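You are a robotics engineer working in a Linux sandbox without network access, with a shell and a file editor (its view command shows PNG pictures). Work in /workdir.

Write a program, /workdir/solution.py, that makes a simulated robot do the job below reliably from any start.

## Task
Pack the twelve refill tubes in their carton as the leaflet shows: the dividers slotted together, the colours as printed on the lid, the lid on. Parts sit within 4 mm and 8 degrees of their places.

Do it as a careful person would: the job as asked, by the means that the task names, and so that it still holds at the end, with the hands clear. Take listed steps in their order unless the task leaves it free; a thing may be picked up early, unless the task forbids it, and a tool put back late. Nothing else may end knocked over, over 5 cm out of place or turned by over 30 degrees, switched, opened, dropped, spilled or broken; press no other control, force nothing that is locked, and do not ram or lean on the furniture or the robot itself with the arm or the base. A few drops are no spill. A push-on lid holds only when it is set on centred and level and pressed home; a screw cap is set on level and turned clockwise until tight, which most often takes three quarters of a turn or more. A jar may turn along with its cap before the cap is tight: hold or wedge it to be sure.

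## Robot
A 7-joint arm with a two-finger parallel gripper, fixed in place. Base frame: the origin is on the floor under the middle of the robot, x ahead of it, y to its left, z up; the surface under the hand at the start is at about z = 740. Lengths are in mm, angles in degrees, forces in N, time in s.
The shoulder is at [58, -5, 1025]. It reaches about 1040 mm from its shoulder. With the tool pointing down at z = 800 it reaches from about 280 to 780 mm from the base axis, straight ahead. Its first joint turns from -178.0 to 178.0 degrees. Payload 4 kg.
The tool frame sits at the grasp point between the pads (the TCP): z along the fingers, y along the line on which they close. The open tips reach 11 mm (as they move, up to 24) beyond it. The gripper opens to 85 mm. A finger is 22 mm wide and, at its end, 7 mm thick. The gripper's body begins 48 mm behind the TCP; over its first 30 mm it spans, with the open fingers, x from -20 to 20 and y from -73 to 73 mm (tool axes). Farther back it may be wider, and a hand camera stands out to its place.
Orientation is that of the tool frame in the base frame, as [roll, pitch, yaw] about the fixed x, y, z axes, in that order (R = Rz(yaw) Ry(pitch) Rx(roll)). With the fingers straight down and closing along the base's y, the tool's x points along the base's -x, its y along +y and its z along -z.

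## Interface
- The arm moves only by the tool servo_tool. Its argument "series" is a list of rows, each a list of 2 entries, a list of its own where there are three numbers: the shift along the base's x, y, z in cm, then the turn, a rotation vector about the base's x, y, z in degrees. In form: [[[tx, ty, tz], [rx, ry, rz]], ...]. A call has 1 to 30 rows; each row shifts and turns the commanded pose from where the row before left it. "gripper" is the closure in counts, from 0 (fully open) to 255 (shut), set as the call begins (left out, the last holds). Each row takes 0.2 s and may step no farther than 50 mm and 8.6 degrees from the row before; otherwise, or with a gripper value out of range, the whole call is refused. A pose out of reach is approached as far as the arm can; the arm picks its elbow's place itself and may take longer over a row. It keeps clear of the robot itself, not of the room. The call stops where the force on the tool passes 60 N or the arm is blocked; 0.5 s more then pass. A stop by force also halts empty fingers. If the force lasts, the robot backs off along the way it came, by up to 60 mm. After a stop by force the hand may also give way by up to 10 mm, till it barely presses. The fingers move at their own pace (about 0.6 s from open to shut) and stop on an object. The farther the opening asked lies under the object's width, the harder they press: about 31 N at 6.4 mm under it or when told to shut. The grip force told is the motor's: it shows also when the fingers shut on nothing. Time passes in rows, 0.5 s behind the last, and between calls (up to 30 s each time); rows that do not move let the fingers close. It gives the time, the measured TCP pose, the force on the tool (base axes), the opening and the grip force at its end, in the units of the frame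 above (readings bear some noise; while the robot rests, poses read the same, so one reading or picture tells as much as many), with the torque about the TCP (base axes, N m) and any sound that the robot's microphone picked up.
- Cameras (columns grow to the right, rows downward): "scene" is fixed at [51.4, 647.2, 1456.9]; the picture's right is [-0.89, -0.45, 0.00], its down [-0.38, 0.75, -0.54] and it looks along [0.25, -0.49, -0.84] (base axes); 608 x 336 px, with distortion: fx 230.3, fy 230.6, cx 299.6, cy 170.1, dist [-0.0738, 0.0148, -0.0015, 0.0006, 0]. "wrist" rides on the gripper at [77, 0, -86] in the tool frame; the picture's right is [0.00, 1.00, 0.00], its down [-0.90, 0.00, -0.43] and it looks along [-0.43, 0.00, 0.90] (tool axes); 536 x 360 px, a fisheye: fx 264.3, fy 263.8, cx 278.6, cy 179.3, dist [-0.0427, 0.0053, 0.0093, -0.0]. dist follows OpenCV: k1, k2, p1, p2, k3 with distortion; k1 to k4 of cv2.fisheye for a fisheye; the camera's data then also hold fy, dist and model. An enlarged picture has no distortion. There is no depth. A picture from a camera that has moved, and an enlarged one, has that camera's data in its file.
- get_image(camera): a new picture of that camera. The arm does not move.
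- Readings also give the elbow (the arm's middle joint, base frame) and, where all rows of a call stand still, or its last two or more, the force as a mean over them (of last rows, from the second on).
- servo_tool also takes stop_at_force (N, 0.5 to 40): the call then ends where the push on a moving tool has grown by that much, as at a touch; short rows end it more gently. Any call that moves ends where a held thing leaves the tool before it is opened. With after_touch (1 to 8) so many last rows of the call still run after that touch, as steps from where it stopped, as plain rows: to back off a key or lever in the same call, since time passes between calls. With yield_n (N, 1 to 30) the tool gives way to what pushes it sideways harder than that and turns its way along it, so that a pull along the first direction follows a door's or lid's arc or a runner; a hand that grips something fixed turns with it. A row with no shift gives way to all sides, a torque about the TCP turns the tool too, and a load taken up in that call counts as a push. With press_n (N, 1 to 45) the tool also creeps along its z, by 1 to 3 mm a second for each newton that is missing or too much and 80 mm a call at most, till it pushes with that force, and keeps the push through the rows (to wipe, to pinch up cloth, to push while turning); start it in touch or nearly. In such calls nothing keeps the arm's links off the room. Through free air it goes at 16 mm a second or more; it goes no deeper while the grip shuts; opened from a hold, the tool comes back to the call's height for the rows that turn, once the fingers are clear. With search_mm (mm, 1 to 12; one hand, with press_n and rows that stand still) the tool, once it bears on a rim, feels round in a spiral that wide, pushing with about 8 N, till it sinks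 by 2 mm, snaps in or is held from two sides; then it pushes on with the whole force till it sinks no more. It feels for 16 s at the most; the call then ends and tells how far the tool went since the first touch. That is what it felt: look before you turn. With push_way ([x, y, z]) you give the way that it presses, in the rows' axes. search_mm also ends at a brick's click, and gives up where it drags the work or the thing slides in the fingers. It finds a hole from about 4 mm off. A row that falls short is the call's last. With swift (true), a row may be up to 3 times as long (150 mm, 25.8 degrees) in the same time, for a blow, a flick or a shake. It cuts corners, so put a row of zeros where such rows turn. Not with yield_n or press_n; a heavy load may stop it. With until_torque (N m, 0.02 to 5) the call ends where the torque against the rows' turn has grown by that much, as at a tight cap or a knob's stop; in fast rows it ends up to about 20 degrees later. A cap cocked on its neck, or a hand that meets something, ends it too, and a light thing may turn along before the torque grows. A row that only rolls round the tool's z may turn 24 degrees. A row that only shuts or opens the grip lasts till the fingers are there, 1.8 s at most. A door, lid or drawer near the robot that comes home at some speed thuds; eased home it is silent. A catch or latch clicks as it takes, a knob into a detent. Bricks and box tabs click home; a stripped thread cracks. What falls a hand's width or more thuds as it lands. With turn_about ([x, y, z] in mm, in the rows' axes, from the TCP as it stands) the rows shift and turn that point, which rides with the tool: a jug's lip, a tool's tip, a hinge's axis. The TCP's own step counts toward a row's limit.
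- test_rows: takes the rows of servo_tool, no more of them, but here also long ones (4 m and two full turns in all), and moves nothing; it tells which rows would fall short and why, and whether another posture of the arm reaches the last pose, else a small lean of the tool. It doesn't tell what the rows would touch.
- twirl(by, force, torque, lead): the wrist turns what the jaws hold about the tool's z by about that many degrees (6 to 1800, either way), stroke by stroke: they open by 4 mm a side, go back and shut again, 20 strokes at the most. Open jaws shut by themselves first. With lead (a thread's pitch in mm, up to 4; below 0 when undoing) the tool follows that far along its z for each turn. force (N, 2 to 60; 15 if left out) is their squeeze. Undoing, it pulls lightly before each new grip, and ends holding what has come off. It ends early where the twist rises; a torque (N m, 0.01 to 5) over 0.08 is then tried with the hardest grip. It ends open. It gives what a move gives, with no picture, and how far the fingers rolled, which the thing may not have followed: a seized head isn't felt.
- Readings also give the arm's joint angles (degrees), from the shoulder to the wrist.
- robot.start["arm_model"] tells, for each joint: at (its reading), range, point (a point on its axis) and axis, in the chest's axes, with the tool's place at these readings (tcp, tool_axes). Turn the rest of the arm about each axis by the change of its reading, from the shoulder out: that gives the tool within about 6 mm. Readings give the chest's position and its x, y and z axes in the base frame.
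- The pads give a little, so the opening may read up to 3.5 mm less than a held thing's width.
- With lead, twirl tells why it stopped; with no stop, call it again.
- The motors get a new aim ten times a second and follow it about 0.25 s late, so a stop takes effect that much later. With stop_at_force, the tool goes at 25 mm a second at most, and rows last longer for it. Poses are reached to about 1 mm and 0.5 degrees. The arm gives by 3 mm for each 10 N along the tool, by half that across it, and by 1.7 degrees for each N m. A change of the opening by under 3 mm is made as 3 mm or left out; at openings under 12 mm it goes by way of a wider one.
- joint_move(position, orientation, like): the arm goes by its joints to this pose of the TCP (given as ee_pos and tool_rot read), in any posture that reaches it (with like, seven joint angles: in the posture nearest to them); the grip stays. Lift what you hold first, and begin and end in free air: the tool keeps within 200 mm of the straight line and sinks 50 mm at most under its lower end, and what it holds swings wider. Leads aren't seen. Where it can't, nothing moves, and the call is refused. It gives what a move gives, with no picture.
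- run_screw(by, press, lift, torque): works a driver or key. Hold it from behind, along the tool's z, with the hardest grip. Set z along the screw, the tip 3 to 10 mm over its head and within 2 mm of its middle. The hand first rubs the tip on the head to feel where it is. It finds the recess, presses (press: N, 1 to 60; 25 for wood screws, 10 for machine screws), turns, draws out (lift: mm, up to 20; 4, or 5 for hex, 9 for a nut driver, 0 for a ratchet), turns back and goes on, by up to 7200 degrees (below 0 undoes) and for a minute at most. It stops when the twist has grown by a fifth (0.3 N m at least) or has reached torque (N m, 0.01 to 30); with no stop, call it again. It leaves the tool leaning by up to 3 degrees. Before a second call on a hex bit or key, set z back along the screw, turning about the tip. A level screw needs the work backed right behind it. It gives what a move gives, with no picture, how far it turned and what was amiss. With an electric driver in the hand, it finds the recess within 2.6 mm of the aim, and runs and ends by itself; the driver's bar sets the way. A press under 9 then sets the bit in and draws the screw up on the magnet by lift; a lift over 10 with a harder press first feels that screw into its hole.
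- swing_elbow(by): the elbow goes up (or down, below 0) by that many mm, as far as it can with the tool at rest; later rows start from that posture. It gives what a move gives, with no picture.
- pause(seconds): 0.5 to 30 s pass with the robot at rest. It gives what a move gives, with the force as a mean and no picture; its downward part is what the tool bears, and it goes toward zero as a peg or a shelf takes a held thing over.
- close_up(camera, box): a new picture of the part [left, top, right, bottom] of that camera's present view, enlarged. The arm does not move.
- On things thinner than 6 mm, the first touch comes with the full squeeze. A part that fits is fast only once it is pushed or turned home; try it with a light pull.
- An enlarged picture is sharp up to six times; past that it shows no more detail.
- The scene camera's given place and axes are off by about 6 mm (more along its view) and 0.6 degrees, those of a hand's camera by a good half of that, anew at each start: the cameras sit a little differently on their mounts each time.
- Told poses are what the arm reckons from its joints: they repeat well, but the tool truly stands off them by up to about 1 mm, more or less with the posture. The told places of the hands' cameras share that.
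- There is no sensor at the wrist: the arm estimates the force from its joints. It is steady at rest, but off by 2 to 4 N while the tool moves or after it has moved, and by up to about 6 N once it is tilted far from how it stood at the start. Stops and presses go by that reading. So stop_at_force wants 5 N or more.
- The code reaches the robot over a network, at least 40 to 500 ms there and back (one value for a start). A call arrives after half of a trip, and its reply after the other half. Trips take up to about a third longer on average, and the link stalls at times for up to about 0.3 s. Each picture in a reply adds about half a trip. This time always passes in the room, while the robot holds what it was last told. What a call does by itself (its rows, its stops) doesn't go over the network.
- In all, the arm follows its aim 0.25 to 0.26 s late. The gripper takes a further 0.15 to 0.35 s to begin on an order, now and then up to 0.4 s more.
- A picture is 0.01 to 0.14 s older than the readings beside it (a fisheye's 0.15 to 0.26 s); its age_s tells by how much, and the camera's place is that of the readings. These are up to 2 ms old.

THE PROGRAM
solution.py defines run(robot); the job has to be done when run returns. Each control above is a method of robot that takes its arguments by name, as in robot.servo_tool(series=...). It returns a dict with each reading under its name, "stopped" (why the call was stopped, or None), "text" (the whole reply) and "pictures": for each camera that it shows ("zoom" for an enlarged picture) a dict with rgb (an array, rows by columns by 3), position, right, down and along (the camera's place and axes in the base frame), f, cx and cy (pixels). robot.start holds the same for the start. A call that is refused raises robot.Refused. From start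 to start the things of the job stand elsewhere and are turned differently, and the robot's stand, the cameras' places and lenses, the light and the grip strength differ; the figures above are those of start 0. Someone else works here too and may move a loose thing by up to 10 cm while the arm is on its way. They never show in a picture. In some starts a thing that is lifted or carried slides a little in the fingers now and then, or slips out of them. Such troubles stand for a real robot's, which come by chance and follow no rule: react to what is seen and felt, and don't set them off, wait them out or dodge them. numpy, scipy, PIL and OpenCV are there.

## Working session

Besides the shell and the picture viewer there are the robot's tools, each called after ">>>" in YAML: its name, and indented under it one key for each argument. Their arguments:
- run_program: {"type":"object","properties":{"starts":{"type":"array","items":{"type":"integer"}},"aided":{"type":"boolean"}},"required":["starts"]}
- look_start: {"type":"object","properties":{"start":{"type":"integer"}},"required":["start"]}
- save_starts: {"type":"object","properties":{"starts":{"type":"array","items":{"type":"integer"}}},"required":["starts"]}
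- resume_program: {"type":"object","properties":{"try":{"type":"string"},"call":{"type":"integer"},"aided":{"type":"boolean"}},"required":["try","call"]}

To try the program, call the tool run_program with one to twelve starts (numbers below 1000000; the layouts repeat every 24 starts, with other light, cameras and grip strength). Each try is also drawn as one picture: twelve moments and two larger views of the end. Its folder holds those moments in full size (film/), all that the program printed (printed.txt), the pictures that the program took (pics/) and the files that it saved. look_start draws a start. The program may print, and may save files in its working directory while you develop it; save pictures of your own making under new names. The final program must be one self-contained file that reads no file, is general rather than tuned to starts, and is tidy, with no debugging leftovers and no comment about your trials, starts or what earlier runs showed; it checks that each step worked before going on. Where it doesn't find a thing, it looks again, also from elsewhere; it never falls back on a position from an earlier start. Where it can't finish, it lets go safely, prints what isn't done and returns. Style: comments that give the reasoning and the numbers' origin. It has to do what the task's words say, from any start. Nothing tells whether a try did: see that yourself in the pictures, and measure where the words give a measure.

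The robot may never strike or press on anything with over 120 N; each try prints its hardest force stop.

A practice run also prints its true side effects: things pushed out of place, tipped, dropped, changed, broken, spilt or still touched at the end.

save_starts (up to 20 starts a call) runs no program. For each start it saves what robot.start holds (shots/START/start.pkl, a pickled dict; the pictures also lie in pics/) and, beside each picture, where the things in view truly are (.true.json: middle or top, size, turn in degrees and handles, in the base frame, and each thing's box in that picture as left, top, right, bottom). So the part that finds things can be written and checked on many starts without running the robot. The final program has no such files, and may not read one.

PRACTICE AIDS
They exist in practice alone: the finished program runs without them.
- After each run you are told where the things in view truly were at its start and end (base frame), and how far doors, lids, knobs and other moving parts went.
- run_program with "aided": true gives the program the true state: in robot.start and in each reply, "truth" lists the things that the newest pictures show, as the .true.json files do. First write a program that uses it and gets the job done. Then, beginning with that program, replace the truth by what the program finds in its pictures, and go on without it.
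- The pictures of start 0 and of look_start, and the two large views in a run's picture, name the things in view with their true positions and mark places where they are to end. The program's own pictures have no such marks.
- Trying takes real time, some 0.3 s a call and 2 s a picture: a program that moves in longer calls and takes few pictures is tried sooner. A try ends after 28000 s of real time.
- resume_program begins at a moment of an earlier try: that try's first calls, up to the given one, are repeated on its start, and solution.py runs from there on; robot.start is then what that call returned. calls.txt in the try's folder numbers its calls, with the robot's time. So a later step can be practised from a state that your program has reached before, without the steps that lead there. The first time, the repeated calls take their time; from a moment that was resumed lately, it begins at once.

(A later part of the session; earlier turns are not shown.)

```bash
cd /workdir; cat src/i_parts.py
```

```text
# ---------------------------------------------------------------- grips

SLIDES = (0, 11, 22, 33)    # first guesses at how far a part has slid down the 37 mm long pads


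class Grip(Pose):
    """The tool's pose in a part's frame, with the openings at which it holds, comes near and lets go."""

    def __init__(self, pose, width, spread, release):
        super().__init__(pose.p, pose.R)
        self.width, self.spread, self.release = width, spread, release

    def at(self, pose):
        return Grip(pose, self.width, self.spread, self.release)

    def down_to(self, z):
        """Sunk till the hand's lowest corner is at this height of the part."""
        low = min(lowest(hand_boxes(opening), self) for opening in (self.width, self.spread))
        return self.at(self.shifted(UP * (z - low)))


def pinch(at, openings, lean, across=0.0, beyond=0.0):
    """A grip from above that closes along the part's y, with the fingertips `beyond` a point. The hand
    leans by `lean` about that line, and then by `across` about the part's length."""
    axes = turn((across, 0, 0)) @ hand_axes(0, lean)
    return Grip(Pose(at + axes[:, 2] * (beyond - tip_reach(openings[0])), axes), *openings)


# ---------------------------------------------------------------- the things, as the job knows them

def spun(pose, angle):
    return pose.nudged([0, 0, 0, 0, 0, angle])


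def stands(pose):
    return pose.tilt < 10


class Thing:
    """`pose` is where it was last seen and `known` whether it is taken to be there still. In its own
    frame, `shape` is points on it and `body` a box round it."""
    pose = None
    known = packed = lost = False

    def __init__(self, bench):
        self.bench = bench

    def free(self, pose):
        return FLAT

    def match(self, sights, guess, free=None):
        """Fits it in the three nearest sights; gives what `fit` gives."""
        sights = sorted((s for s in sights if s.sees(guess(self.shape[::5])).mean() > 0.1),
                        key=lambda s: np.linalg.norm(s.pose.p - guess.p))[:3] or sights[:1]
        # The first search spans 5 mm to each side, which is less than the way to any like edge.
        span = np.clip(5 * sights[0].focal[0] / np.linalg.norm(sights[0].pose.p - guess.p), 4, 10)
        pose, agree, visible = fit(sights, self.outline, guess, free or self.free(guess), (span, 4, 2))
        LOG('  fit', self.name, guess.local(pose.p), turn_of(guess.R.T @ pose.R), agree, visible, self.plausible(agree, visible))
        return pose, agree, visible

    def confirm(self, sights, guess, free=None):
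        """The pose fitted from a guess; None if the sights do not bear it out."""
        pose, agree, visible = self.match(sights, guess, free)
        return pose if self.plausible(agree, visible) else None

    def has_left(self, sight):
        """Whether a picture from close by, which may show little of it, speaks against its pose."""
        far = np.linalg.norm(self.pose.p - sight.pose.p)
        before = [tube.corners() for tube in self.bench.loose() if tube.known and np.linalg.norm(tube.pose.p - sight.pose.p) < far]
        pose, agree, visible = self.match([sight.without(before)], self.pose)
        if self.plausible(agree, visible):
            return np.linalg.norm(pose.p - self.pose.p) > 4
        return visible.sum() >= 15 and agree.sum() < 0.35 * visible.sum()

    def note(self, pose):
        """Takes a new pose, the same way round as before, or None for 'not there'."""
        self.known = pose is not None
        if pose:
            self.pose = spun(pose, 180) if self.pose and pose.R[:, 0] @ self.pose.R[:, 0] < 0 else pose
            self.lost = False

    def now(self):
        return self.bench.carton.pose * self.place if self.packed else self.pose

    def corners(self, pose=None, margin=0.0):
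        return (pose or self.now())(box_corners(self.body[0, 0] - margin, self.body[0, 1] + margin))

    def covers(self, point):
        return self.pose is not None and bool((np.abs(self.pose.local(point)) < self.body[0, 1])[:2].all())


class Carton(Thing):
    name = "carton"
    outline = staticmethod(carton_outline)
    body = np.array([[CARTON * (-1, -1, 0), CARTON]])
    shape = np.vstack([rectangle(RIM[0] + d, RIM[1] + d, CARTON[2], 3) for d in (-1, 1.5)]
                      + [rectangle(*RIM, z, 6) for z in (58, 45, 30, 15)]
                      + [line((-130, v, FLOOR + DIVIDER_HEIGHT), (130, v, FLOOR + DIVIDER_HEIGHT)) for v in (-43, 43)])

    @staticmethod
    def plausible(agree, visible):
        """A side and an end fix it; a rim in front of a lit wall may not show."""
        sharp = agree >= np.maximum(7, 0.5 * visible)
        return agree.sum() >= max(25, 0.55 * visible.sum()) and sharp[:2].any() and sharp[2:].any()

    def search(self, sights, plan):
        guess, score = search_carton(sights, plan, self.bench.table)
        LOG('search carton', guess, score)
        self.note(self.confirm(sights, guess) if score > 0.15 else None)

    def hides(self, points, eye):
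        """Whether the way from each point to the eye passes a wall before it has risen to the rim."""
        points, eye = self.pose.local(points), self.pose.local(eye)
        rise = (eye - points) * np.maximum(CARTON[2] - points[..., 2:], 0) / np.maximum(eye[2] - points[..., 2:], 1)
        foot, middle, top = ((np.abs(points + share * rise)[..., :2] < RIM).all(-1) for share in (0, 0.5, 1))
        return (foot != middle) | (foot != top)

    def fills(self, points):
        """Whether each point is within 3 mm of a wall's face, or in a packed divider."""
        local = self.pose.local(points)
        filled = (np.abs((RIM - np.abs(local[..., :2])).min(-1)) < 4.5) & (local[..., 2] < CARTON[2])
        for divider in self.bench.dividers:
            if divider.packed:
                own = divider.place.local(local)
                filled |= ((divider.body[0, 0] - 2 * ACROSS < own) & (own < divider.body[0, 1] + 2 * ACROSS)).all(-1)
        return filled


class Leaflet(Thing):
    shape = (sheet_of(LEAFLET[0] + 5, LEAFLET[1] / 2, 0, 12) + (0, LEAFLET[1] / 2, 0)) @ turn((90 - LEAFLET[2], 0, 0)).T
    body = np.array([[shape.min(0), shape.max(0)]])

    def search(self, sights, plan):
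        bench = self.bench
        pose, score = search_leaflet(sights, plan, bench.table, bench.reach.polar(bench.carton.pose.p)[1])
        LOG('search leaflet', pose, score)
        self.note(pose if score > 0.5 else None)


class Rack(Thing):
    """Its frame is level with the tops of its dividers; it is found by them."""

    def __init__(self, bench, half_length, half_width):
        super().__init__(bench)
        self.body = np.array([[(-half_length, -half_width, -RACKED), (half_length, half_width, RACK_HEIGHT - RACKED)]])
        self.shape = np.vstack([sheet_of(half_length, half_width, RACK_HEIGHT - RACKED, 4),
                                rectangle(half_length, half_width, RACK_HEIGHT / 2 - RACKED)])

    def dividers(self):
        return [divider for divider in self.bench.dividers if divider.rack is self and divider.racked]

    def refresh(self, sights):
        """Brings it up to date, if the sights show it; it is light, and a mishap may have shifted it."""
        if self.pose and any(sight.sees(self.pose(self.shape * (1, 1, 0))).mean() > 0.9 for sight in sights):
            racked = self.dividers()
            for divider in racked:
                divider.note(divider.confirm(sights, divider.pose))
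            if not racked:
                pose, score = search_rack(sights, Plan(self.pose.p, 200, 1.5), self.bench.table, self.body[0, 1, :2])
                LOG('search rack', pose, score)
                self.note(pose if score > 0.6 else self.pose)
            elif not all(divider.known for divider in racked):
                self.search(sights, Plan(self.pose.p, 250))

    def search(self, sights, plan):
        """Looks for all the dividers that are left in it at once, which tells them from any other line."""
        bench, racked = self.bench, self.dividers()
        half_length, slots = racked[0].half_length, np.array([d.slot for d in racked])
        others = [(thing.pose, thing.body[0, 1]) for thing in bench.dividers + [bench.carton, bench.lid]
                  if thing.known and not thing.packed and thing not in racked]
        yaws = np.arange(-90, 90, 200 / half_length) + (self.pose.yaw if self.pose else 0)
        guess, score = search_dividers(sights, plan, bench.table, half_length, slots - slots.mean(), yaws, others)
        LOG('search', racked[0].name, guess, score)
        for divider, slot in zip(racked, slots - slots.mean()):
            divider.note(divider.confirm(sights, guess.nudged([0, slot, 0, 0, 0, 0])) if score > 0.3 else None)


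class Part(Thing):
    """A thing to be packed. `places` are where its kind goes, in the carton's frame, and `play` how far off
    it can be while in one. The fingers may be made to let go `drop` short of it, and a touch that comes
    earlier than `leeway` means that it has missed. When it falls it ends near one of its `postures`, and
    no farther off than `strays_by`."""
    place = None
    look_from, strays_by = 10.0, 250.0

    def turns(self, pose):
        """The turns about its own z that leave it the same."""
        return (0, 180)

    def settled(self, grip):
        """The grip as it is once the fingers have closed."""
        return grip

    def depth_to_spare(self, grip):
        """How far short of a grip the fingers may be stopped, by something lying beside it, and still take it."""
        return 0.0

    def approach(self, pose, grip):
        """The way from which the hand comes for the last 30 mm."""
        return UP

    def is_ready(self):
        return stands(self.pose)

    def astray(self):
        """Out of its usual place, where it may be in the way or be upset."""
        return not self.is_ready() or self.bench.carton.covers(self.pose.p)

    def rank(self, place):
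        """Parts nearest the carton go first, so that none is carried over the others."""
        return np.linalg.norm(self.pose.p - self.bench.carton.pose.p)

    def off(self, place):
        return np.abs((self.bench.carton.pose * place).local(self.pose.p))

    def sits(self, place):
        return self.known and self.pose.tilt < 3 and (self.off(place) < self.play).all()

    def tops(self):
        """Points that fingertips may rest over to slide it along, each with a cost."""
        return [(0.0, self.pose(self.body[0].mean(0)))]

    def strokes(self, shift):
        """Ways to slide it, as (cost, the hand's axes, the stroke). The hand leans outward for more reach, or
        away from what the part is drawn off."""
        towards = self.bench.reach.polar(self.pose.p)[1], bearing(-shift)
        for yaw, (lean, toward) in product(range(0, 360, 15), [(0, 0), *product(range(10, 61, 10), towards)]):
            yield 0.5 * lean, hand_axes(bearing(shift) + yaw, lean, toward), shift

    def asides(self):
        """Poses to let go of it in when nothing better can be reached, to be taken anew from where it falls."""
        return []

    def in_hand(self, sight, believed):
        """Where it is in the fingers, if a picture tells that better than the way it was taken."""
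        return None

    def face_shown(self, eyes):
        return 1.0

    def best_match(self, sights, guesses, free=None):
        return max((self.match(sights, guess, free) for guess in guesses), key=lambda match: match[1].sum())

    def bared(self, sight):
        """A copy of the sight without the things that look like it."""
        return sight.without([thing.corners(margin=1.0) for thing in self.lookalikes()
                              if thing is not self and thing.pose and not thing.lost])

    def grounded(self, pose, within):
        """On the table or the carton's floor, unless it is higher than that by more than `within`."""
        gap = lowest(self.body, pose) - self.bench.table - FLOOR * self.bench.carton.covers(pose.p)
        return pose.shifted(-UP * gap) if gap < within else pose

    def search_fallen(self, sights, look_round):
        self.search_places(sights)
        if not self.known:
            self.search_anyhow(sights, look_round)

    def search_places(self, sights):
        """It may have fallen into one of the carton's free places."""
        for place in self.places:
            if not self.known and not self.bench.packed_at(place):
                self.note(self.confirm(sights, self.bench.carton.pose * place))

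    def search_anyhow(self, sights, look_round):
        """Looks for it in any pose: first in these sights, then from close by."""
        bench = self.bench
        guesses, score = hunt([self.bared(sight) for sight in sights], self, bench.carton)
        LOG('hunt', self.name, *guesses[:1], score)
        if score < 0.25:
            return
        sights = look_round(guesses[0](self.body[0].mean(0)), 45)
        for rack in bench.racks:
            rack.refresh(sights)
        sights = [self.bared(sight) for sight in sights]
        guesses, score = hunt(sights, self, bench.carton)
        LOG('hunt', self.name, *guesses[:1], score)
        if score > 0.3:
            pose, agree, visible = self.best_match(sights, guesses, FREE)
            kept = self.likeness(sights, pose) / score
            LOG('fallen', pose, agree, visible, kept)
            if agree.sum() >= max(30, 0.5 * visible.sum()) and kept > 0.6:
                self.note(self.grounded(self.at_rest(sights, pose), 4))

    def likeness(self, sights, pose):
        return likeness(sights, self, self.bench.carton, pose.p[None], pose.R[None])[0]


class Divider(Part):
    """`slot` is its offset across its rack."""
    FACES, EDGES = (DIVIDER_THICKNESS, 17.0, 12.0), (DIVIDER_HEIGHT, 49.0, 46.0)
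    SHORT_PLACES = [Pose.flat(u, 0, FLOOR + DIVIDER_HEIGHT, 90) for u in PITCH * np.arange(-2, 3)]
    play = (20, 3, 3)           # the walls fix it lengthwise, and hide its ends
    drop, leeway = 22.0, 30.0   # on a groove's mouth it would stop 40 short
    postures = [turn((tilt, 0, 0)) for tilt in (90, 45, 0)]
    colour = "plate"

    def __init__(self, bench, rack, half_length, slot):
        super().__init__(bench)
        self.rack, self.half_length, self.slot = rack, half_length, slot
        self.body = np.array([[(-half_length, -1.5, -DIVIDER_HEIGHT), (half_length, 1.5, 0)]])
        self.shape = np.vstack([rectangle(half_length, 1.5, z) for z in np.linspace(0, -DIVIDER_HEIGHT, 6)])
        if half_length == SHORT:
            self.name, self.places = "short divider", self.SHORT_PLACES
            self.notches, self.holds = line((0, 0, -3), (0, 0, 3 - NOTCH), 2), (0, -20, 20)
        else:
            self.name, self.places, self.look_from = "long divider", [Pose(UP * (FLOOR + DIVIDER_HEIGHT))], 60.0
            self.notches = np.vstack([line((u, 0, 3 - DIVIDER_HEIGHT), (u, 0, -3 - NOTCH), 2) for u in PITCH * np.arange(-2, 3)])
            self.holds = PITCH * np.array([-0.5, 0.5, -1.5, 1.5])
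< truncated lines 312-431 >
...], self.half_length, (13 - self.half_length, self.half_length - 13)
        entries = [*product((0, *ends), (0, -DIVIDER_HEIGHT)), *product((-length, length), DIVIDER_HEIGHT * np.array([0, -0.5, -1]))]
        for (x, z), lean, depth in product(entries, range(-180, 180, 20), (22, 14, 8)):
            entry = Pose((x, 0, z), turn((0, lean, 0)))
            if (np.abs(entry(-UP * depth) - self.body[0].mean(0)) < (length - 5, 1, DIVIDER_HEIGHT / 2 - 5)).all():
                for across in (0, -10, 10, -20, 20):
                    grip = pinch(-UP * depth, (DIVIDER_THICKNESS, 17.0 + abs(across) / 2, 12.0), 0, across)
                    grips.append((0.15 * abs(lean) + 0.3 * abs(across) + 22 - depth, grip.at(entry * grip)))
        face = Pose((0, 0, -DIVIDER_HEIGHT / 2), turn((-90, 0, 0)))
        spots = [x for x in (*self.holds, *ends) if x]
        for x, yaw, lean, across, past in product(spots, (0, 180), (0, -20, 20, -40, 40), (0, -15, 15), (5, 0)):
            grip = pinch((x, 0, 0), self.EDGES, lean, across, past + 1.5 + 20 * np.tan(np.radians(abs(across))))
            cost = 0.3 * abs(lean) + 0.5 * abs(across) + 4 * abs(x) / length + 10 - 2 * past
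            grips.append((cost, grip.at(spun(face, yaw) * grip)))
        return [(cost, grip) for cost, grip in grips if clearance(hand_boxes(grip.width)[8:], grip, self.shape) > 3]

    def tops(self):
        spots = product((0, -self.half_length / 2, self.half_length / 2), (0, -10, 10, -20, 20))
        return [(0.2 * abs(x) + 0.3 * abs(z), self.pose((x, 0, z - DIVIDER_HEIGHT / 2))) for x, z in spots]

    def settled(self, grip):
        """Held by the faces, it lines up with the pads, however they stood."""
        if grip.width > DIVIDER_THICKNESS:
            return grip
        axes = aligning(grip.R[:, 1] * np.sign(grip.R[1, 1]), ACROSS) @ grip.R
        tips = grip(UP * tip_reach(grip.width)) * (1, 0, 1)
        return grip.at(Pose(tips - axes[:, 2] * tip_reach(grip.width), axes))

    def depth_to_spare(self, grip):
        """Stopped by its top edge, they would be the whole depth short."""
        return -lowest(hand_boxes(grip.width), grip) - 10 if self.is_ready() else 0.0

    def approach(self, pose, grip):
        """Straight up out of a slot; else along the fingers, and in its own plane if they take it by the faces."""
        if pose.tilt < 0.1:
            return UP
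        return -pose.R @ unit(grip.R[:, 2] * (1, grip.width > DIVIDER_THICKNESS, 1))

    def clear_of_all(self, poses):
        points = self.bench.obstacles(self)
        return [pose for pose in poses
                if clearance(self.body, pose, points) > 20 and min(map(self.bench.inset, self.corners(pose))) > 0]

    def asides(self):
        """Flat, or with one edge on the table and leaning so far that it falls flat."""
        poses = []
        for spot, yaw, (slope, roll) in product(self.bench.free_spots(self, 3), range(0, 360, 45),
                                                [(0, 0), *product([55], range(0, 360, 45))]):
            axes = turn((0, 0, yaw)) @ turn((90 - slope, 0, 0)) @ turn((0, roll, 0))
            poses.append(self.grounded(Pose(spot - axes @ self.body[0].mean(0), axes), np.inf))
        return self.clear_of_all(poses)

    def rests(self):
        """Standing on its edge where there is room, else in its slot; and, on the way there from lying flat,
        leaning at 45 degrees on a rack and past its corner."""
        bench, slope, props = self.bench, 45.0, []
        stood = self.clear_of_all(Pose.flat(*spot[:2], bench.table + DIVIDER_HEIGHT, yaw)
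                                  for spot, yaw in product(bench.free_spots(self, 10), range(0, 180, 30)))
        for rack, side, end in product(bench.racks, (0, 90, 180, 270), (-1, 1)):
            along, out = np.abs(rack.body[0, 1] @ turn((0, 0, side)))[:2]
            if rack.known and along > self.half_length / 2:
                x = end * max(along + 36 - self.half_length, 0)
                edge = spun(rack.pose, side).nudged([x, out, RACK_HEIGHT - RACKED, 90 - slope, 0, 0])
                props.append(edge.nudged([0, 1.5, DIVIDER_HEIGHT - RACK_HEIGHT / np.sin(np.radians(slope)), 0, 0, 0]))
        return stood[:15] or [self.in_slot()], props


class Tube(Part):
    play = (9, 9, 3)
    drop, leeway = 34.0, 36.0   # on the dividers it would stop 40 short
    postures, strays_by = [turn((0, 90, 0))], np.inf
    body = np.array([[(-TUBE_RADIUS, -TUBE_RADIUS, -TUBE_HEIGHT / 2), (TUBE_RADIUS, TUBE_RADIUS, TUBE_HEIGHT / 2)]])
    shape = np.vstack([ring(TUBE_RADIUS, 32) + UP * z for z in (30, 18, 6, -6, -18, -30)] + [ring(8, 8) + UP * 30])
    places = [Pose((dot[0], np.sign(dot[1]) * ROW, FLOOR + TUBE_HEIGHT / 2)) for dot in lid_dots()]

    def __init__(self, bench, colour):
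        super().__init__(bench)
        self.colour, self.name = colour, colour + " tube"

    def free(self, pose):
        return UPRIGHT if stands(pose) else FLAT

    def outline(self, sight, pose):
        """In a cell only the cap shows."""
        carton = self.bench.carton
        in_cell = stands(pose) and carton.covers(pose.p) and pose.p[2] < carton.pose.p[2] + TUBE_HEIGHT
        return tube_outline(self.colour, sight, pose)[:1 if in_cell else 3]

    @staticmethod
    def plausible(agree, visible):
        """Glare may hide the cap's edge, and another tube the foot."""
        if agree[1:].sum() >= max(20, 0.85 * visible[1:].sum()):
            return True
        return agree.sum() >= max(8, 0.5 * visible.sum()) and agree[0] >= 0.25 * visible[0]

    def search(self, sights, plan):
        """Brings all loose tubes of this colour up to date, as far as the sights show the plan's square."""
        bench = self.bench
        tubes = [tube for tube in bench.loose(self.colour) if tube is not bench.held]
        # The lid's dots and a lying tube can look like a standing one.
        blinds = [bench.carton, bench.lid]
        lying = [tube.pose.p for tube in tubes if tube.known and not stands(tube.pose)]
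        found = [self.confirm(sights, guess) for guess in search_tubes(sights, plan, bench.table, self.colour)
                 if not any(thing.known and thing.covers(guess.p) for thing in blinds)
                 and all(np.linalg.norm(guess.p - p) > 45 for p in lying)]
        found, unseen = [pose for pose in found if pose], []
        for tube in tubes:
            same = [pose for pose in found if tube.known and np.linalg.norm(pose.p - tube.pose.p) < 20]
            found = [pose for pose in found if pose not in same]
            if same:
                tube.note(same[0])
                continue
            if tube.known and plan.covers(tube.pose.p) and any(s.sees(tube.pose(tube.shape)).all() for s in sights):
                seen = tube.confirm(sights, tube.pose)
                tube.note(seen)
                if seen:
                    continue
            unseen.append(tube)
        # A tube more than expected is one that was lost, or else one that came here from out of sight.
        for pose in found:
            if unseen:
                tube = min(unseen, key=lambda t: t.known * 1000 + (np.linalg.norm(t.pose.p - pose.p) if t.pose else 500))
                if tube.lost and not tube.surely_stands(sights, pose):
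                    continue
                if not tube.known or np.linalg.norm(tube.pose.p - pose.p) < 130:
                    tube.note(pose)
                    unseen.remove(tube)

    def surely_stands(self, sights, pose):
        """One that fell may lean on something with its cap where a standing one's would be; its foot tells."""
        _, agree, visible = self.match(sights, pose)
        return agree[1:].sum() >= max(10, 0.7 * visible[1:].sum())

    def in_hand(self, sight, believed):
        """Only after a clear slide, and only if both cap and foot show: one alone leaves its distance open."""
        pose, agree, _ = self.best_match([sight], [believed.shifted(-UP * slide) for slide in SLIDES], SHIFT)
        return pose if agree[0] >= 4 and agree[1:2].sum() >= 8 and np.linalg.norm(pose.p - believed.p) > 7 else None

    def note(self, pose):
        """How a standing one is turned does not matter."""
        super().note(Pose(pose.p) if pose and stands(pose) else pose)

    def lookalikes(self):
        return [tube for tube in self.bench.tubes if tube.colour == self.colour] + [self.bench.lid, self.bench.leaflet]

    def probes(self, eyes):
        """The pale base tells its foot from its cap."""
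        coloured = np.vstack([ring(12, 6) + UP * z for z in (-19, -4, 11, 26)])
        return [(self.colour, coloured, 0.77), ("base", ring(9, 6) - UP * 27, 0.23)]

    def at_rest(self, sights, pose):
        """With its y level, so that the fingers close level too."""
        y = unit(np.cross(UP, pose.R[:, 2]) + 1e-6)
        return Pose(pose.p, np.column_stack([np.cross(y, pose.R[:, 2]), y, pose.R[:, 2]]))

    def turns(self, pose):
        return range(0, 360, 10) if stands(pose) or pose.tilt > 170 else (0, 180)

    def grips(self, pose):
        """Deep, for it may slide by 23 mm; by the cap alone where there is no room for that. A lying one is
        taken with the hand leaning toward its cap, so that it can be stood up with a lean the other way; one
        that is upside down is taken from its foot, to be laid down."""
        width = 2 * TUBE_RADIUS
        if stands(pose):
            for depth, lean in product((28, 18, 11, 6), range(0, 51, 10)):
                grip = pinch(UP * (TUBE_HEIGHT / 2 - depth), (width, 48.0 if depth > 11 else 37.0, 36.5), lean)
                yield 0.3 * lean + 28 - depth, grip
        else:
            for z, lean, spread in product((0, 12, -12), range(-180, 180, 10), (48.0, 38.0)):
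                grip = pinch(UP * z, (width, spread, 40.0), lean, 0, 6)
                yield 0.2 * abs(abs(lean) - 45) + 0.2 * abs(z) + 0.5 * (48 - spread), grip

    def settled(self, grip):
        """Held from its foot, it is taken to be turned so that the fingers will close level when it lies."""
        square = wrap(90 - bearing(grip.R[:, 1]), 180) if grip.R[2, 2] > 0 else 0
        return grip.at(Pose.flat(0, 0, 0, square) * grip)

    def rank(self, place):
        """Far ones are held askew, which the carton's middle leaves more room for than its ends."""
        return self.bench.reach.polar(self.pose.p)[0] * (1 if abs(place.p[0]) > 2.2 * PITCH else -1)

    def tops(self):
        return [(0.0, self.pose.p + UP * (TUBE_HEIGHT / 2 if stands(self.pose) else TUBE_RADIUS))]

    def strokes(self, shift):
        """A standing one tips over unless the fingers bear on the trailing side of its cap. So their width lies
        along the stroke and leans by 3 degrees into it; any lean for reach goes across it."""
        if not stands(self.pose):
            yield from super().strokes(shift)
            return
        for aside, across, flip in product(range(-48, 49, 12), range(-15, 16, 3), (0, 180)):
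            way = bearing(shift) + aside
            axes = turn(across * heading(way)) @ hand_axes(way + flip, 3, way)
            yield 0.5 * abs(aside) + abs(across), axes, heading(way) * (shift @ heading(way))

    def rests(self):
        """Standing on a free spot; and, on the way there, lying with the cap toward the robot."""
        spots = self.bench.free_spots(self)
        return ([Pose(spot + UP * TUBE_HEIGHT / 2) for spot in spots],
                [Pose(spot + UP * TUBE_RADIUS, turn((0, 0, self.bench.reach.polar(spot)[1] + by)) @ self.postures[0])
                 for spot, by in product(spots, (180, 135, -135))])


class Lid(Part):
    name = "lid"
    play = (4, 4, 2.5)
    drop, leeway = 0.0, 14.0    # on the rim it would stop 24 short
    look_from = 25.0
    postures = [np.eye(3)]
    colour = "dot"
    outline = staticmethod(lid_outline)
    body = np.array([[(-LID[0], -LID[1], -LID[2]), (LID[0], LID[1], 0)]])
    shape = np.vstack([sheet_of(*LID[:2], 0, 8), rectangle(*LID[:2], -14), sheet_of(*BAR[:2], BAR[2], 4)])
    places = [Pose(UP * (CARTON[2] + 2.5))]
    colours = home = None

    @staticmethod
    def plausible(agree, visible):
        """Shifted by one dot it would match as well, but for the dots at one end."""
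        shown = np.flatnonzero(visible >= 8)
        return agree.sum() >= max(30, 0.6 * visible.sum()) and (agree[shown] < 0.25 * visible[shown]).sum() < 2

    def search(self, sights, plan):
        guess, score = search_lid(sights, plan, self.bench.table + LID[2], np.arange(0, 180, 4))
        LOG('search lid', guess, score)
        self.note(self.confirm(sights, guess) if score > 0.4 else None)
        if self.known:
            self.home, self.colours = self.pose, self.colours or read_lid(sights, self.pose)
            self.known = self.colours is not None

    def is_ready(self):
        return True

    def tops(self):
        """Beside the handle, on the robot's side."""
        spots = self.pose([(0, -42, 0), (0, 42, 0), (-90, 0, 0), (90, 0, 0)])
        return [(0.0, min(spots, key=lambda spot: self.bench.reach.polar(spot)[0]))]

    def in_hand(self, sight, believed):
        """It may have slid, and its bar may have turned square with pads that leaned."""
        closing = believed.R.T @ sight.tool.R[:, 1]
        bar = Pose(UP * (BAR[2] - 5))
        square = believed * bar.nudged([0, 0, 0, np.degrees(np.arctan(closing[2] / closing[1])), 0, 0]) * bar.inverse()
        guesses = [pose.shifted(-UP * slide) for pose in (believed, square) for slide in SLIDES[:3]]
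        pose, agree, visible = self.best_match([sight], guesses, FREE)
        return pose if self.plausible(agree, visible) else None

    def lookalikes(self):
        return [tube for tube in self.bench.loose() if tube.known] + [self.bench.leaflet]

    def probes(self, eyes):
        return [("dot", np.vstack([dot + ring(8, 3) for dot in lid_dots()]), 0.67),
                ("white", np.vstack([dot + ring(21, 8)[1::4] for dot in lid_dots()]), 0.33)]

    def at_rest(self, sights, pose):
        return pose if pose.R[2, 2] > 0 else pose.nudged([0, 0, 0, 180, 0, 0])

    def turns(self, pose):
        """Either way round only if the print reads the same both ways."""
        return (0, 180) if self.colours == self.colours[::-1] else (0,)

    def grips(self, pose):
        """Across the handle's bar, with the tips 2 mm over the lid."""
        for x, yaw, lean, across in product((0, -20, 20), {0, 180} - set(self.turns(pose)[1:]), range(-40, 41, 10), range(-35, 36, 7)):
            grip = pinch((x, 0, 0), (2 * BAR[1], 34.0, 30.0), lean, across).down_to(2.0)
            # Leaning across, the pads are to be centred on the bar, not their tips.
            off = grip.p[1] + grip.R[1, 2] * (BAR[2] - 5 - grip.p[2]) / grip.R[2, 2]
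            yield 0.2 * abs(lean) + 0.6 * abs(across) + 0.2 * abs(x), grip.at(Pose.flat(0, 0, 0, yaw) * grip.shifted((0, -off, 0)))

    def rests(self):
        return [self.home], []
```

```bash
cd /workdir; sed -n 310,434p src/i_parts.py
```

```text
            self.notches = np.vstack([line((u, 0, 3 - DIVIDER_HEIGHT), (u, 0, -3 - NOTCH), 2) for u in PITCH * np.arange(-2, 3)])
            self.holds = PITCH * np.array([-0.5, 0.5, -1.5, 1.5])

    def outline(self, sight, pose):
        """In the carton the walls hide the ends."""
        if pose.tilt > 0.1:
            return plate_outline(self.half_length, sight, pose, self.bench.carton)
        return divider_outline(self.half_length)[:2 if self.bench.carton.covers(pose.p) else 4]

    def confirm(self, sights, guess, free=None):
        """An end that is not found may lie beyond the search, and the other be a false one; so it is tried shifted."""
        match = self.match(sights, guess, free)
        if self.plausible(*match[1:]) and (match[1][2:] < 0.5 * match[2][2:]).any():
            match = self.best_match(sights, [match[0].nudged([x, 0, 0, 0, 0, 0]) for x in (0, -6, 6, -12, 12)], free)
        return match[0] if self.plausible(*match[1:]) else None

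    @staticmethod
    def plausible(agree, visible):
        return agree[:2].sum() >= max(12, 0.6 * visible[:2].sum()) and (agree[2:].sum() >= 3 or visible[2:].sum() < 5)

    @property
    def racked(self):
        """Unless it has been taken out, or was seen elsewhere."""
        if self.packed or self.lost or self is self.bench.held:
            return False
        return not self.pose or self.is_ready() and abs(self.pose.p[2] - self.bench.table - RACKED) < 3

    def note(self, pose):
        """One in its rack tells where that is, unless it has fallen in, maybe into another slot."""
        fell = self.lost
        super().note(pose)
        if pose and self.racked:
            if self.rack.pose and self.pose.R[:, 0] @ self.rack.pose.R[:, 0] < 0:
                self.pose = spun(self.pose, 180)
            if fell:
                self.slot = RACK_PITCH * round(self.rack.pose.local(self.pose.p)[1] / RACK_PITCH)
            else:
                self.rack.note(self.pose.nudged([0, -self.slot, 0, 0, 0, 0]))

    def in_slot(self):
        return self.rack.pose.nudged([0, self.slot, 0, 0, 0, 0])

    def is_ready(self):
        return self.pose.tilt < 0.1

    def astray(self):
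        return not self.racked

    def search(self, sights, plan):
        """The edge of one that lies looks like the top of one that stands; after a fall its face has to show too."""
        if self.racked:
            self.rack.search(sights, plan)
            return
        pose = self.confirm(sights, self.in_slot() if self.lost else self.pose)
        self.note(None if pose and self.lost and self.likeness([self.bared(s) for s in sights], pose) < 0.3 else pose)

    def search_fallen(self, sights, look_round):
        """In a groove its face hardly shows, so it is only taken to be there if it is seen nowhere else."""
        self.search_anyhow(sights, look_round)
        self.search_places(sights)

    def lookalikes(self):
        """Tubes too, as they may stand in front of it; packed dividers show only thin edges."""
        return [part for part in self.bench.parts if not part.packed] + [self.bench.leaflet]

    def bared(self, sight):
        """In front of the carton it shows only by its hue, which is 0.06 to 0.15 yellower than the walls'."""
        card, hue = sight.fields["card"], sight.fields["hue"]
        carton = sight.clear - sight.without([self.bench.carton.corners()]).clear
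        walls = np.percentile(np.append(hue[carton * card > 0.5], 0.5), 40)
        share = np.maximum(1 - carton, ramp(hue - walls, 0.03, 0.08))
        sight = super().bared(sight)
        sight.fields = {**sight.fields, "plate": share * card, "lit plate": share * sight.fields["lit card"]}
        return sight

    def probes(self, eyes):
        """Card inside its border, and none 3.5 mm beside that as each eye sees it, even edge on."""
        inside, outside = [], []
        for points, along, out in borders(self.half_length, self.half_length / 4):
            beside = unit(np.cross(along, eyes - points))
            inside.append(points - 3 * out)
            outside.append(points + 3.5 * beside * np.sign(beside @ out)[..., None])
        return [("plate", np.vstack(inside), 0.55), ("plate", np.concatenate(outside, -2), -0.45)]

    def face_shown(self, eyes):
        return np.abs(unit(eyes - self.body[0].mean(0))[:, 0, 1]) + 0.02

    def at_rest(self, sights, pose):
        """Upright if it nearly is, for it does not turn over and stand. Else turned so that the notches are
        where they show; and flat if it nearly is or that fits about as well, since the pictures tell its slope
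        to about 10 degrees only."""
        ways = pose, pose.nudged([0, 0, -DIVIDER_HEIGHT, 0, 180, 0])
        if min(way.tilt for way in ways) < 7:
            pose = min(ways, key=lambda way: way.tilt)
            upright, racked = Pose.flat(*pose.p, pose.yaw), self.bench.table + RACKED
            return Pose.flat(*pose.p[:2], racked, pose.yaw) if abs(pose.p[2] - racked) < 4 else upright
        notches = np.vstack([way(self.notches) for way in ways])
        pose = min(ways, key=lambda way: sum(sample(s.fields["lit plate"], s.project(way(self.notches))).sum()
                                             for s in sights if s.sees(notches).mean() > 0.7))
        middle = self.body[0].mean(0)
        axes = aligning(pose.R[:, 1] * np.sign(pose.R[2, 1]), UP) @ pose.R
        flat, agree, _ = self.match(sights, self.grounded(Pose(pose(middle) - axes @ middle, axes), 8))
        level = abs(pose.R[2, 1]) > np.cos(np.radians(12))
        return flat if level or agree.sum() > 0.85 * self.match(sights, pose, FREE)[1].sum() else pose

    def grips(self, pose):
        """By the faces, as deep as the rack allows, for it may slide, or less deep where another lies against
        it; the long one over a cell, between two notches."""
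        if pose.tilt > 0.1:
            yield from self.odd_grips
            return
        for x, lean, across in product(self.holds, range(-40, 41, 8), range(-9, 10, 3)):
            grip = pinch((x, 0, 0), self.FACES, lean, across)
            for shy in (0, 6, 13, 20) if abs(lean) <= 16 and not across else (0,):
                cost = 0.2 * abs(lean) + 4 * abs(across) + 0.15 * abs(x) + 1.5 * shy
                yield cost, grip.down_to(RACK_HEIGHT - RACKED + 0.5 + shy)

    @cached_property
    def odd_grips(self):
        """One that leans is taken by its faces, from any side where it stands out, with the tips 5 mm or more
        inside its border; one that lies, by its long edges, beside the notches."""
        grips, length, ends = [], self.half_length, (13 - self.half_length, self.half_length - 13)
        entries = [*product((0, *ends), (0, -DIVIDER_HEIGHT)), *product((-length, length), DIVIDER_HEIGHT * np.array([0, -0.5, -1]))]
        for (x, z), lean, depth in product(entries, range(-180, 180, 20), (22, 14, 8)):
            entry = Pose((x, 0, z), turn((0, lean, 0)))
```

```bash
cd /workdir; cat src/j_bench.py
```

```text
# ---------------------------------------------------------------- what is on the table, and ways between

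class Bench:
    """What is known of the table and the hand's load, and the poses and ways that keep the hand clear."""

    def __init__(self, reach):
        self.reach, self.table = reach, TABLE
        self.carton, self.leaflet, self.lid = Carton(self), Leaflet(self), Lid(self)
        self.racks = Rack(self, 28.0, 79.0), Rack(self, 71.5, 18.0)
        self.dividers = [Divider(self, self.racks[0], SHORT, k * RACK_PITCH) for k in range(-2, 3)]
        self.dividers.append(Divider(self, self.racks[1], LONG, 0.0))
        self.tubes = [Tube(self, colour) for colour in COLOURS for _ in range(4)]
        self.parts = self.dividers + self.tubes + [self.lid]
        self.bare = self.brink = None
        self.held = self.grip = None
        self.headroom, self.misses = 0.0, []    # what mishaps with the present part have taught

    def loose(self, colour=None):
        return [tube for tube in self.tubes if colour in (None, tube.colour) and not tube.packed]

    def packed_at(self, place):
        return any(part.packed and part.place is place for part in self.parts)

    def obstacles(self, *without):
        """Points on all else; a thing that is missed in a picture may yet be where it was."""
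        things = [thing for thing in self.parts + [self.carton, self.leaflet, *self.racks]
                  if thing.pose and not thing.lost and thing not in (self.held, *without)]
        return np.vstack([np.zeros((0, 3))] + [thing.now()(thing.shape) for thing in things])

    def note_mat(self, sights, plan):
        """Its outline, drawn in by 20 mm, and the bare spots in easy reach where something could be set down."""
        mat = plan.mean_under(plan.colour(sights, self.table, "mat"), sheet_of(30, 30), 0) > 0.8
        self.brink = cv2.convexHull(plan.xy[mat].astype(np.float32))
        spots = plan.xy[::8, ::8][mat[::8, ::8]]
        self.bare = np.array([(*xy, self.table) for xy in spots if 400 < self.reach.polar(xy)[0] < 600]).reshape(-1, 3)

    def inset(self, point):
        """How far a point is inside that outline."""
        return cv2.pointPolygonTest(self.brink, (float(point[0]), float(point[1])), True)

    def free_spots(self, part, count=4):
        """The bare spots with most room, up to the 100 mm that a leaning hand needs; near ones first."""
        room = cKDTree(self.obstacles(part)[:, :2]).query(self.bare[:, :2])[0].clip(0, 100)
        spots = []
        for spot in self.bare[np.argsort(np.linalg.norm(self.bare - self.carton.pose.p, axis=1) / 8 - room)]:
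            if len(spots) < count and all(np.linalg.norm(spot - other) > 60 for other in spots):
                spots.append(spot)
        return spots

    def room(self, tool, opening, points):
        """The gap from the points to the hand and to the space between its pads; the fingertips may just
        touch the table."""
        boxes = hand_boxes(opening)
        boxes[[0, 1], 0, 1] *= -1
        near = points[np.linalg.norm(points - tool((0, 0, -90)), axis=1) < 200]
        return min(clearance(boxes, tool, near), lowest(boxes, tool) - self.table + 2)

    def skyline(self, *without):
        """The height of the carton's rim, or of a part that has fallen on it."""
        high = [part for part in self.parts if part.pose and part.pose.p[2] > self.table + RACKED + 3
                and not (part.packed or part.lost) and part not in (self.held, *without)]
        return max([self.table + CARTON[2] + self.headroom] + [part.pose(part.shape)[:, 2].max() for part in high])

    def raised(self, tool, opening, part=None, grip=None):
        """The pose straight above at which the hand passes 18 mm over the skyline, and its load 32 mm,
        as that may slide down by 23."""
        low = lowest(hand_boxes(opening), tool) - 18
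        if part:
            low = min(low, lowest(part.body, tool * grip.inverse()) - 32)
        return tool.shifted(UP * max(self.skyline(part) - low, 0))

    def lifted(self, tool, opening):
        """The same, with what the hand holds now."""
        return self.raised(tool, opening, self.held, self.grip)

    def strain(self, *tools):
        """A cost for postures near the arm's limits, infinite beyond them."""
        cost = 0.0
        for tool in tools:
            if not self.reach.allows(tool):
                return np.inf
            spare, _, twist, bend, roll = self.reach.posture(tool)
            cost = max(cost, (roll / 105) ** 4 + (twist / 70) ** 4 + 0.15 * max(25 - spare, 0) + 0.3 * max(25 - bend, 0))
        return cost

    def way_in(self, part, pose, grip):
        """Where the hand looks at a part from, where it begins the last stretch, and where it grips."""
        tool = pose * grip
        near = tool.shifted(30 * part.approach(pose, grip))
        return self.raised(near, grip.spread).shifted(UP * part.look_from), near, tool

    def around(self, part):
        """What the hand has to keep clear of when it takes a part; a racked one's grips allow for the rack."""
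        return self.obstacles(part, *[part.rack] if isinstance(part, Divider) and part.racked else [])

    def best_take(self, part, pose, grip, points, limit):
        """From which side to apply a grip, as (cost, grip); (limit, None) if no side costs less."""
        options = []
        for angle in part.turns(pose):
            turned = grip.at(Pose.flat(0, 0, 0, angle) * grip)
            if (pose * turned).R[2, 2] < -0.4 and self.reach.allows(pose * turned):
                way = self.way_in(part, pose, turned)
                cost = self.strain(*way, self.raised(way[2], grip.width, part, turned))
                options.append((cost + sum(16 * np.exp(-apart(way[2], miss) / 30) for miss in self.misses), turned, way))
        best = (limit, None)
        for cost, turned, way in sorted(options, key=lambda option: option[0]):
            if cost >= best[0]:
                break
            gap = min(self.room(tool, grip.spread, points) for tool in way[1:])
            cost += 1.5 * max(7 - gap, 0)
            if gap > 0.5 and cost < best[0]:
                best = (cost, turned)
        return best

    def best_put(self, part, grip, targets, drop, limit=np.inf):
        """How to set a held part on one of the targets, as (cost, the target as the part is turned for it, the
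        height over it, `drop` at most, at which the fingers still have room to open)."""
        points, options = self.obstacles(part), []
        for target in targets:
            for turned in (spun(target, angle) for angle in part.turns(target)):
                if self.reach.allows(turned * grip):
                    options.append((self.strain(turned * grip, self.raised(turned * grip, grip.width, part, grip)), turned))
        best = (limit, None, None)
        for cost, target in sorted(options, key=lambda option: option[0]):
            def fits(height):
                return self.room((target * grip).shifted(UP * height), grip.release, points) > 1.5
            heights = [height for height in np.arange(drop, -0.1, -1) if cost + 0.5 * height < best[0]]
            if heights and fits(heights[0]):
                height = heights[bisect_left(heights, True, key=lambda height: not fits(height)) - 1]
                best = (cost + 0.5 * height, target, height)
        return best

    def plan(self, part, pose, targets, drop):
        """The grip that serves best both to take the part from a pose and to put it on one of the targets."""
        points = self.around(part) if pose is part.pose else self.obstacles(part)
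        least, best = np.inf, None
        for cost, grip in sorted(part.grips(pose), key=lambda option: option[0]):
            if cost >= least:
                break
            taking, turned = self.best_take(part, pose, grip, points, least - cost)
            if turned:
                putting, target, _ = self.best_put(part, part.settled(turned), targets, drop, least - cost - taking)
                if target:
                    least, best = cost + taking + putting, turned
        LOG('plan', part.name, pose, least, best and np.round(lean_and_yaw(best.R)[0]), best and best.p)
        return best

    def rests(self, part):
        """Lists of places to set a part down, each with the drop it allows: first those from which it can be
        packed, then those from which it can be brought to the first, then any."""
        ready, halfway = part.rests()
        yield ready, 1.0
        points = self.obstacles(part)
        yield [pose for pose in halfway if clearance(part.body, pose, points) > -1 and self.plan(part, pose, ready, 1.0)], 9.0
        yield part.asides(), 9.0

    def frees(self, part, shift):
        """Whether the part could be gripped after a shift."""
        pose, points = part.pose.shifted(shift), self.obstacles(part)
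        return any(self.best_take(part, pose, grip, points, np.inf)[1] for _, grip in part.grips(pose))

    def best_touch(self, part, shift):
        """The hand's pose with its shut tips on top of a part, and the stroke that it can make from there toward
        the shift; (None, None) if there is none."""
        points, own, boxes, best = self.obstacles(part), part.pose(part.shape), hand_boxes(0), (np.inf, None, None)
        options = [(off + cost, top, *way) for (off, top), (cost, *way) in product(part.tops(), part.strokes(shift))]
        for cost, top, axes, stroke in sorted(options, key=lambda option: option[0]):
            tool = Grip(Pose(top - axes[:, 2] * tip_reach(0), axes), 0, 0, 0).down_to(top[2])
            if cost >= best[0] or min(self.room(tool.shifted(UP * 12 + by), 0, points) for by in (0, stroke)) < 0:
                continue
            while clearance(boxes, tool, own) < -0.5:
                tool = tool.shifted(UP)
            gap = min(self.room(pose, 0, points) for pose in (tool, tool.shifted(stroke)))
            cost += self.strain(tool, tool.shifted(stroke), self.raised(tool, 0)) + 1.5 * max(7 - gap, 0)
            if gap > 0.5 and cost < best[0]:
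                best = (cost, tool, stroke)
        return best[1:]

    def gap_after(self, part, shift, points):
        """The room round a part after a shift; None if it would run into something or come near the table's edge."""
        gaps = [clearance(part.body, part.pose.shifted(share * shift), points) for share in np.linspace(0, 1, 8)]
        centre = part.corners().mean(0)
        if min(gaps) > min(gaps[0], 5) - 2 and self.inset(centre + shift) > min(self.inset(centre), 25) - 1:
            return gaps[-1]
        return None

    def on_rack(self, part):
        return any(clearance(rack.body, rack.pose, part.pose(part.shape)) < 4 for rack in self.racks if rack.pose)

    def ways_out(self, part):
        """Level shifts to drag a part by: first those that free it, and of them those toward room and easy reach.
        A rack that it touches may come along, and has to stay within 50 mm."""
        points, centre, options = self.obstacles(part), part.corners().mean(0), []
        for length, angle in product((30,) if self.on_rack(part) else (70, 30), range(0, 360, 15)):
            shift = length * heading(self.carton.pose.yaw + angle)
            gap = self.gap_after(part, shift, points)
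            if gap is not None:
                options.append((abs(self.reach.polar(centre + shift)[0] - 550) * length / 70 - min(gap, 40) - length, shift))
        shifts = [shift for _, shift in sorted(options, key=lambda option: option[0])]
        yield from (shift for shift in shifts[:12] if self.frees(part, shift))
        yield from shifts

    def best_shove(self, part):
        """Where the shut fingertips begin and end a push on a fallen divider's end; None if there is no room.
        Best is a push that frees it, as by a finger's width past its neighbours; then one that takes it right
        off what it lies on."""
        points, own, boxes = self.obstacles(part), part.pose(part.shape), hand_boxes(0)
        azimuth, best = self.reach.polar(part.pose.p)[1], (np.inf, None)
        for side, length in product((-1, 1), (15, 27, 110)):
            way, end = unit(side * part.pose.R[:, 0] * (1, 1, 0)), part.pose((-side * part.half_length, 0, -DIVIDER_HEIGHT / 2))
            if self.gap_after(part, way * length, points) is None:
                continue
            worth = 15 if length > 100 else 0 if self.frees(part, way * length) else 60 - length
            leans = [(0, 0), *product((20, 40), (azimuth, bearing(way) - 90, bearing(way) + 90))]
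            for aside, low, yaw, (lean, toward) in product((0, -8, 8, -16, 16), (12, 6, 1), range(0, 360, 90), leans):
                axes = hand_axes(bearing(way) + yaw, lean, toward)
                tips = end + aside * np.cross(UP, way)
                tool = Grip(Pose(tips - axes[:, 2] * tip_reach(0), axes), 0, 0, 0).down_to(end[2] - low)
                cost = worth + 0.3 * (abs(aside) + lean - low) + self.strain(tool, tool.shifted(way * length), self.raised(tool, 0))
                if cost < best[0] and clearance(boxes, tool, own) < -3:
                    back = next(by for by in range(100) if clearance(boxes, tool.shifted(-way * by), own) > 0)
                    path = [tool.shifted(way * (by - back)) for by in np.linspace(-6, length, 8)]
                    gap = min(self.room(pose, 0, points) for pose in path)
                    if gap > 1 and cost + max(5 - gap, 0) < best[0]:
                        best = (cost + max(5 - gap, 0), (path[0], path[-1]))
        LOG('shove', part.pose, best[0], *(best[1] or ()))
        return best[1]

    def gap_to_all(self, opening):
        """A function that gives, for a raised pose of the hand, the gap that it and its load keep to all else."""
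        part, grip = self.held, self.grip
        points = self.obstacles(part)
        tall = points[points[:, 2] > self.table + CARTON[2] + 5]

        def gap(tool):
            load = clearance(part.body, tool * grip.inverse(), tall) if part else np.inf
            return min(self.room(tool, opening, points), load)
        return gap

    def outlook(self, radius, azimuth):
        """The hand's pose for a wide view. The camera looks 25 degrees back along the hand; the lean swings it
        outward. Nearer than 380 mm the upper arm would stand upright, where joints 1 and 3 line up; higher, or
        farther to the left, the forearm would meet the post on the robot's stand."""
        azimuth = np.clip(azimuth, -110, 100)
        lean, height = (np.interp(radius, (380, 540), span) for span in ((0, 35), (280, 320)))
        return Pose(self.reach.point(max(radius, 380), azimuth, self.table + height), hand_axes(azimuth, lean, azimuth))

    def viewpoint(self, sights):
        """A new place near the last sight's from which a side and an end of the carton will show past the load."""
        sight, gap = sights[-1], self.gap_to_all(sights[-1].opening)
        rims = [self.carton.pose(edges.points) for edges in carton_outline()]

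        def cost(shift):
            seen = [sight.sees(rim - shift).sum() for rim in rims]
            return np.linalg.norm(shift) / 15 - min(sum(seen[:2]), 50) - 3 * min(max(seen[2:]), 20)

        ticks = range(-180, 181, 30)
        spots = (sight.tool.shifted(shift) for shift in sorted(product(ticks, ticks, (0, 40)), key=cost))
        return next((spot for spot in spots if all(np.linalg.norm(spot.p - s.tool.p) > 50 for s in sights)
                     and self.reach.allows(spot, 3) and gap(spot) > 12), sight.tool)

    def way_across(self, arm, start, end):
        """Poses between two raised ones; drawn in toward the robot where the leaflet is in the way, and higher
        where a leaning hand would come into line with the forearm."""
        gap = self.gap_to_all(arm.opening)

        def detour(tool, inward, upward):
            radius, azimuth = self.reach.polar(tool.p)
            height = max(tool.p[2], min(tool.p[2] + upward, self.table + 320))
            return Pose(self.reach.point(max(radius - inward, min(radius, 420)), azimuth, height), tool.R)

        wanted, ways = min(15.0, gap(start), gap(end)) - 1, []
        for by in sorted(product((0, 50, 100, 170, 250), (0, 70, 150, 230)), key=sum):
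            a, b = detour(start, *by), detour(end, *by)
            poses = [self.lifted(tool, arm.opening) for tool in arm.way(a, b)]
            if any(by):
                poses = arm.way(start, a, arc=False) + poses + arm.way(b, end, arc=False)
            fault = sum(not self.reach.allows(tool, 3) for tool in poses) + max(wanted - min(map(gap, poses)), 0)
            ways.append((fault, poses))
            if not fault:
                break
        if min(w[0] for w in ways): LOG('way fault', [round(float(w[0]), 1) for w in ways])
        return min(ways, key=lambda way: way[0])[1]
```

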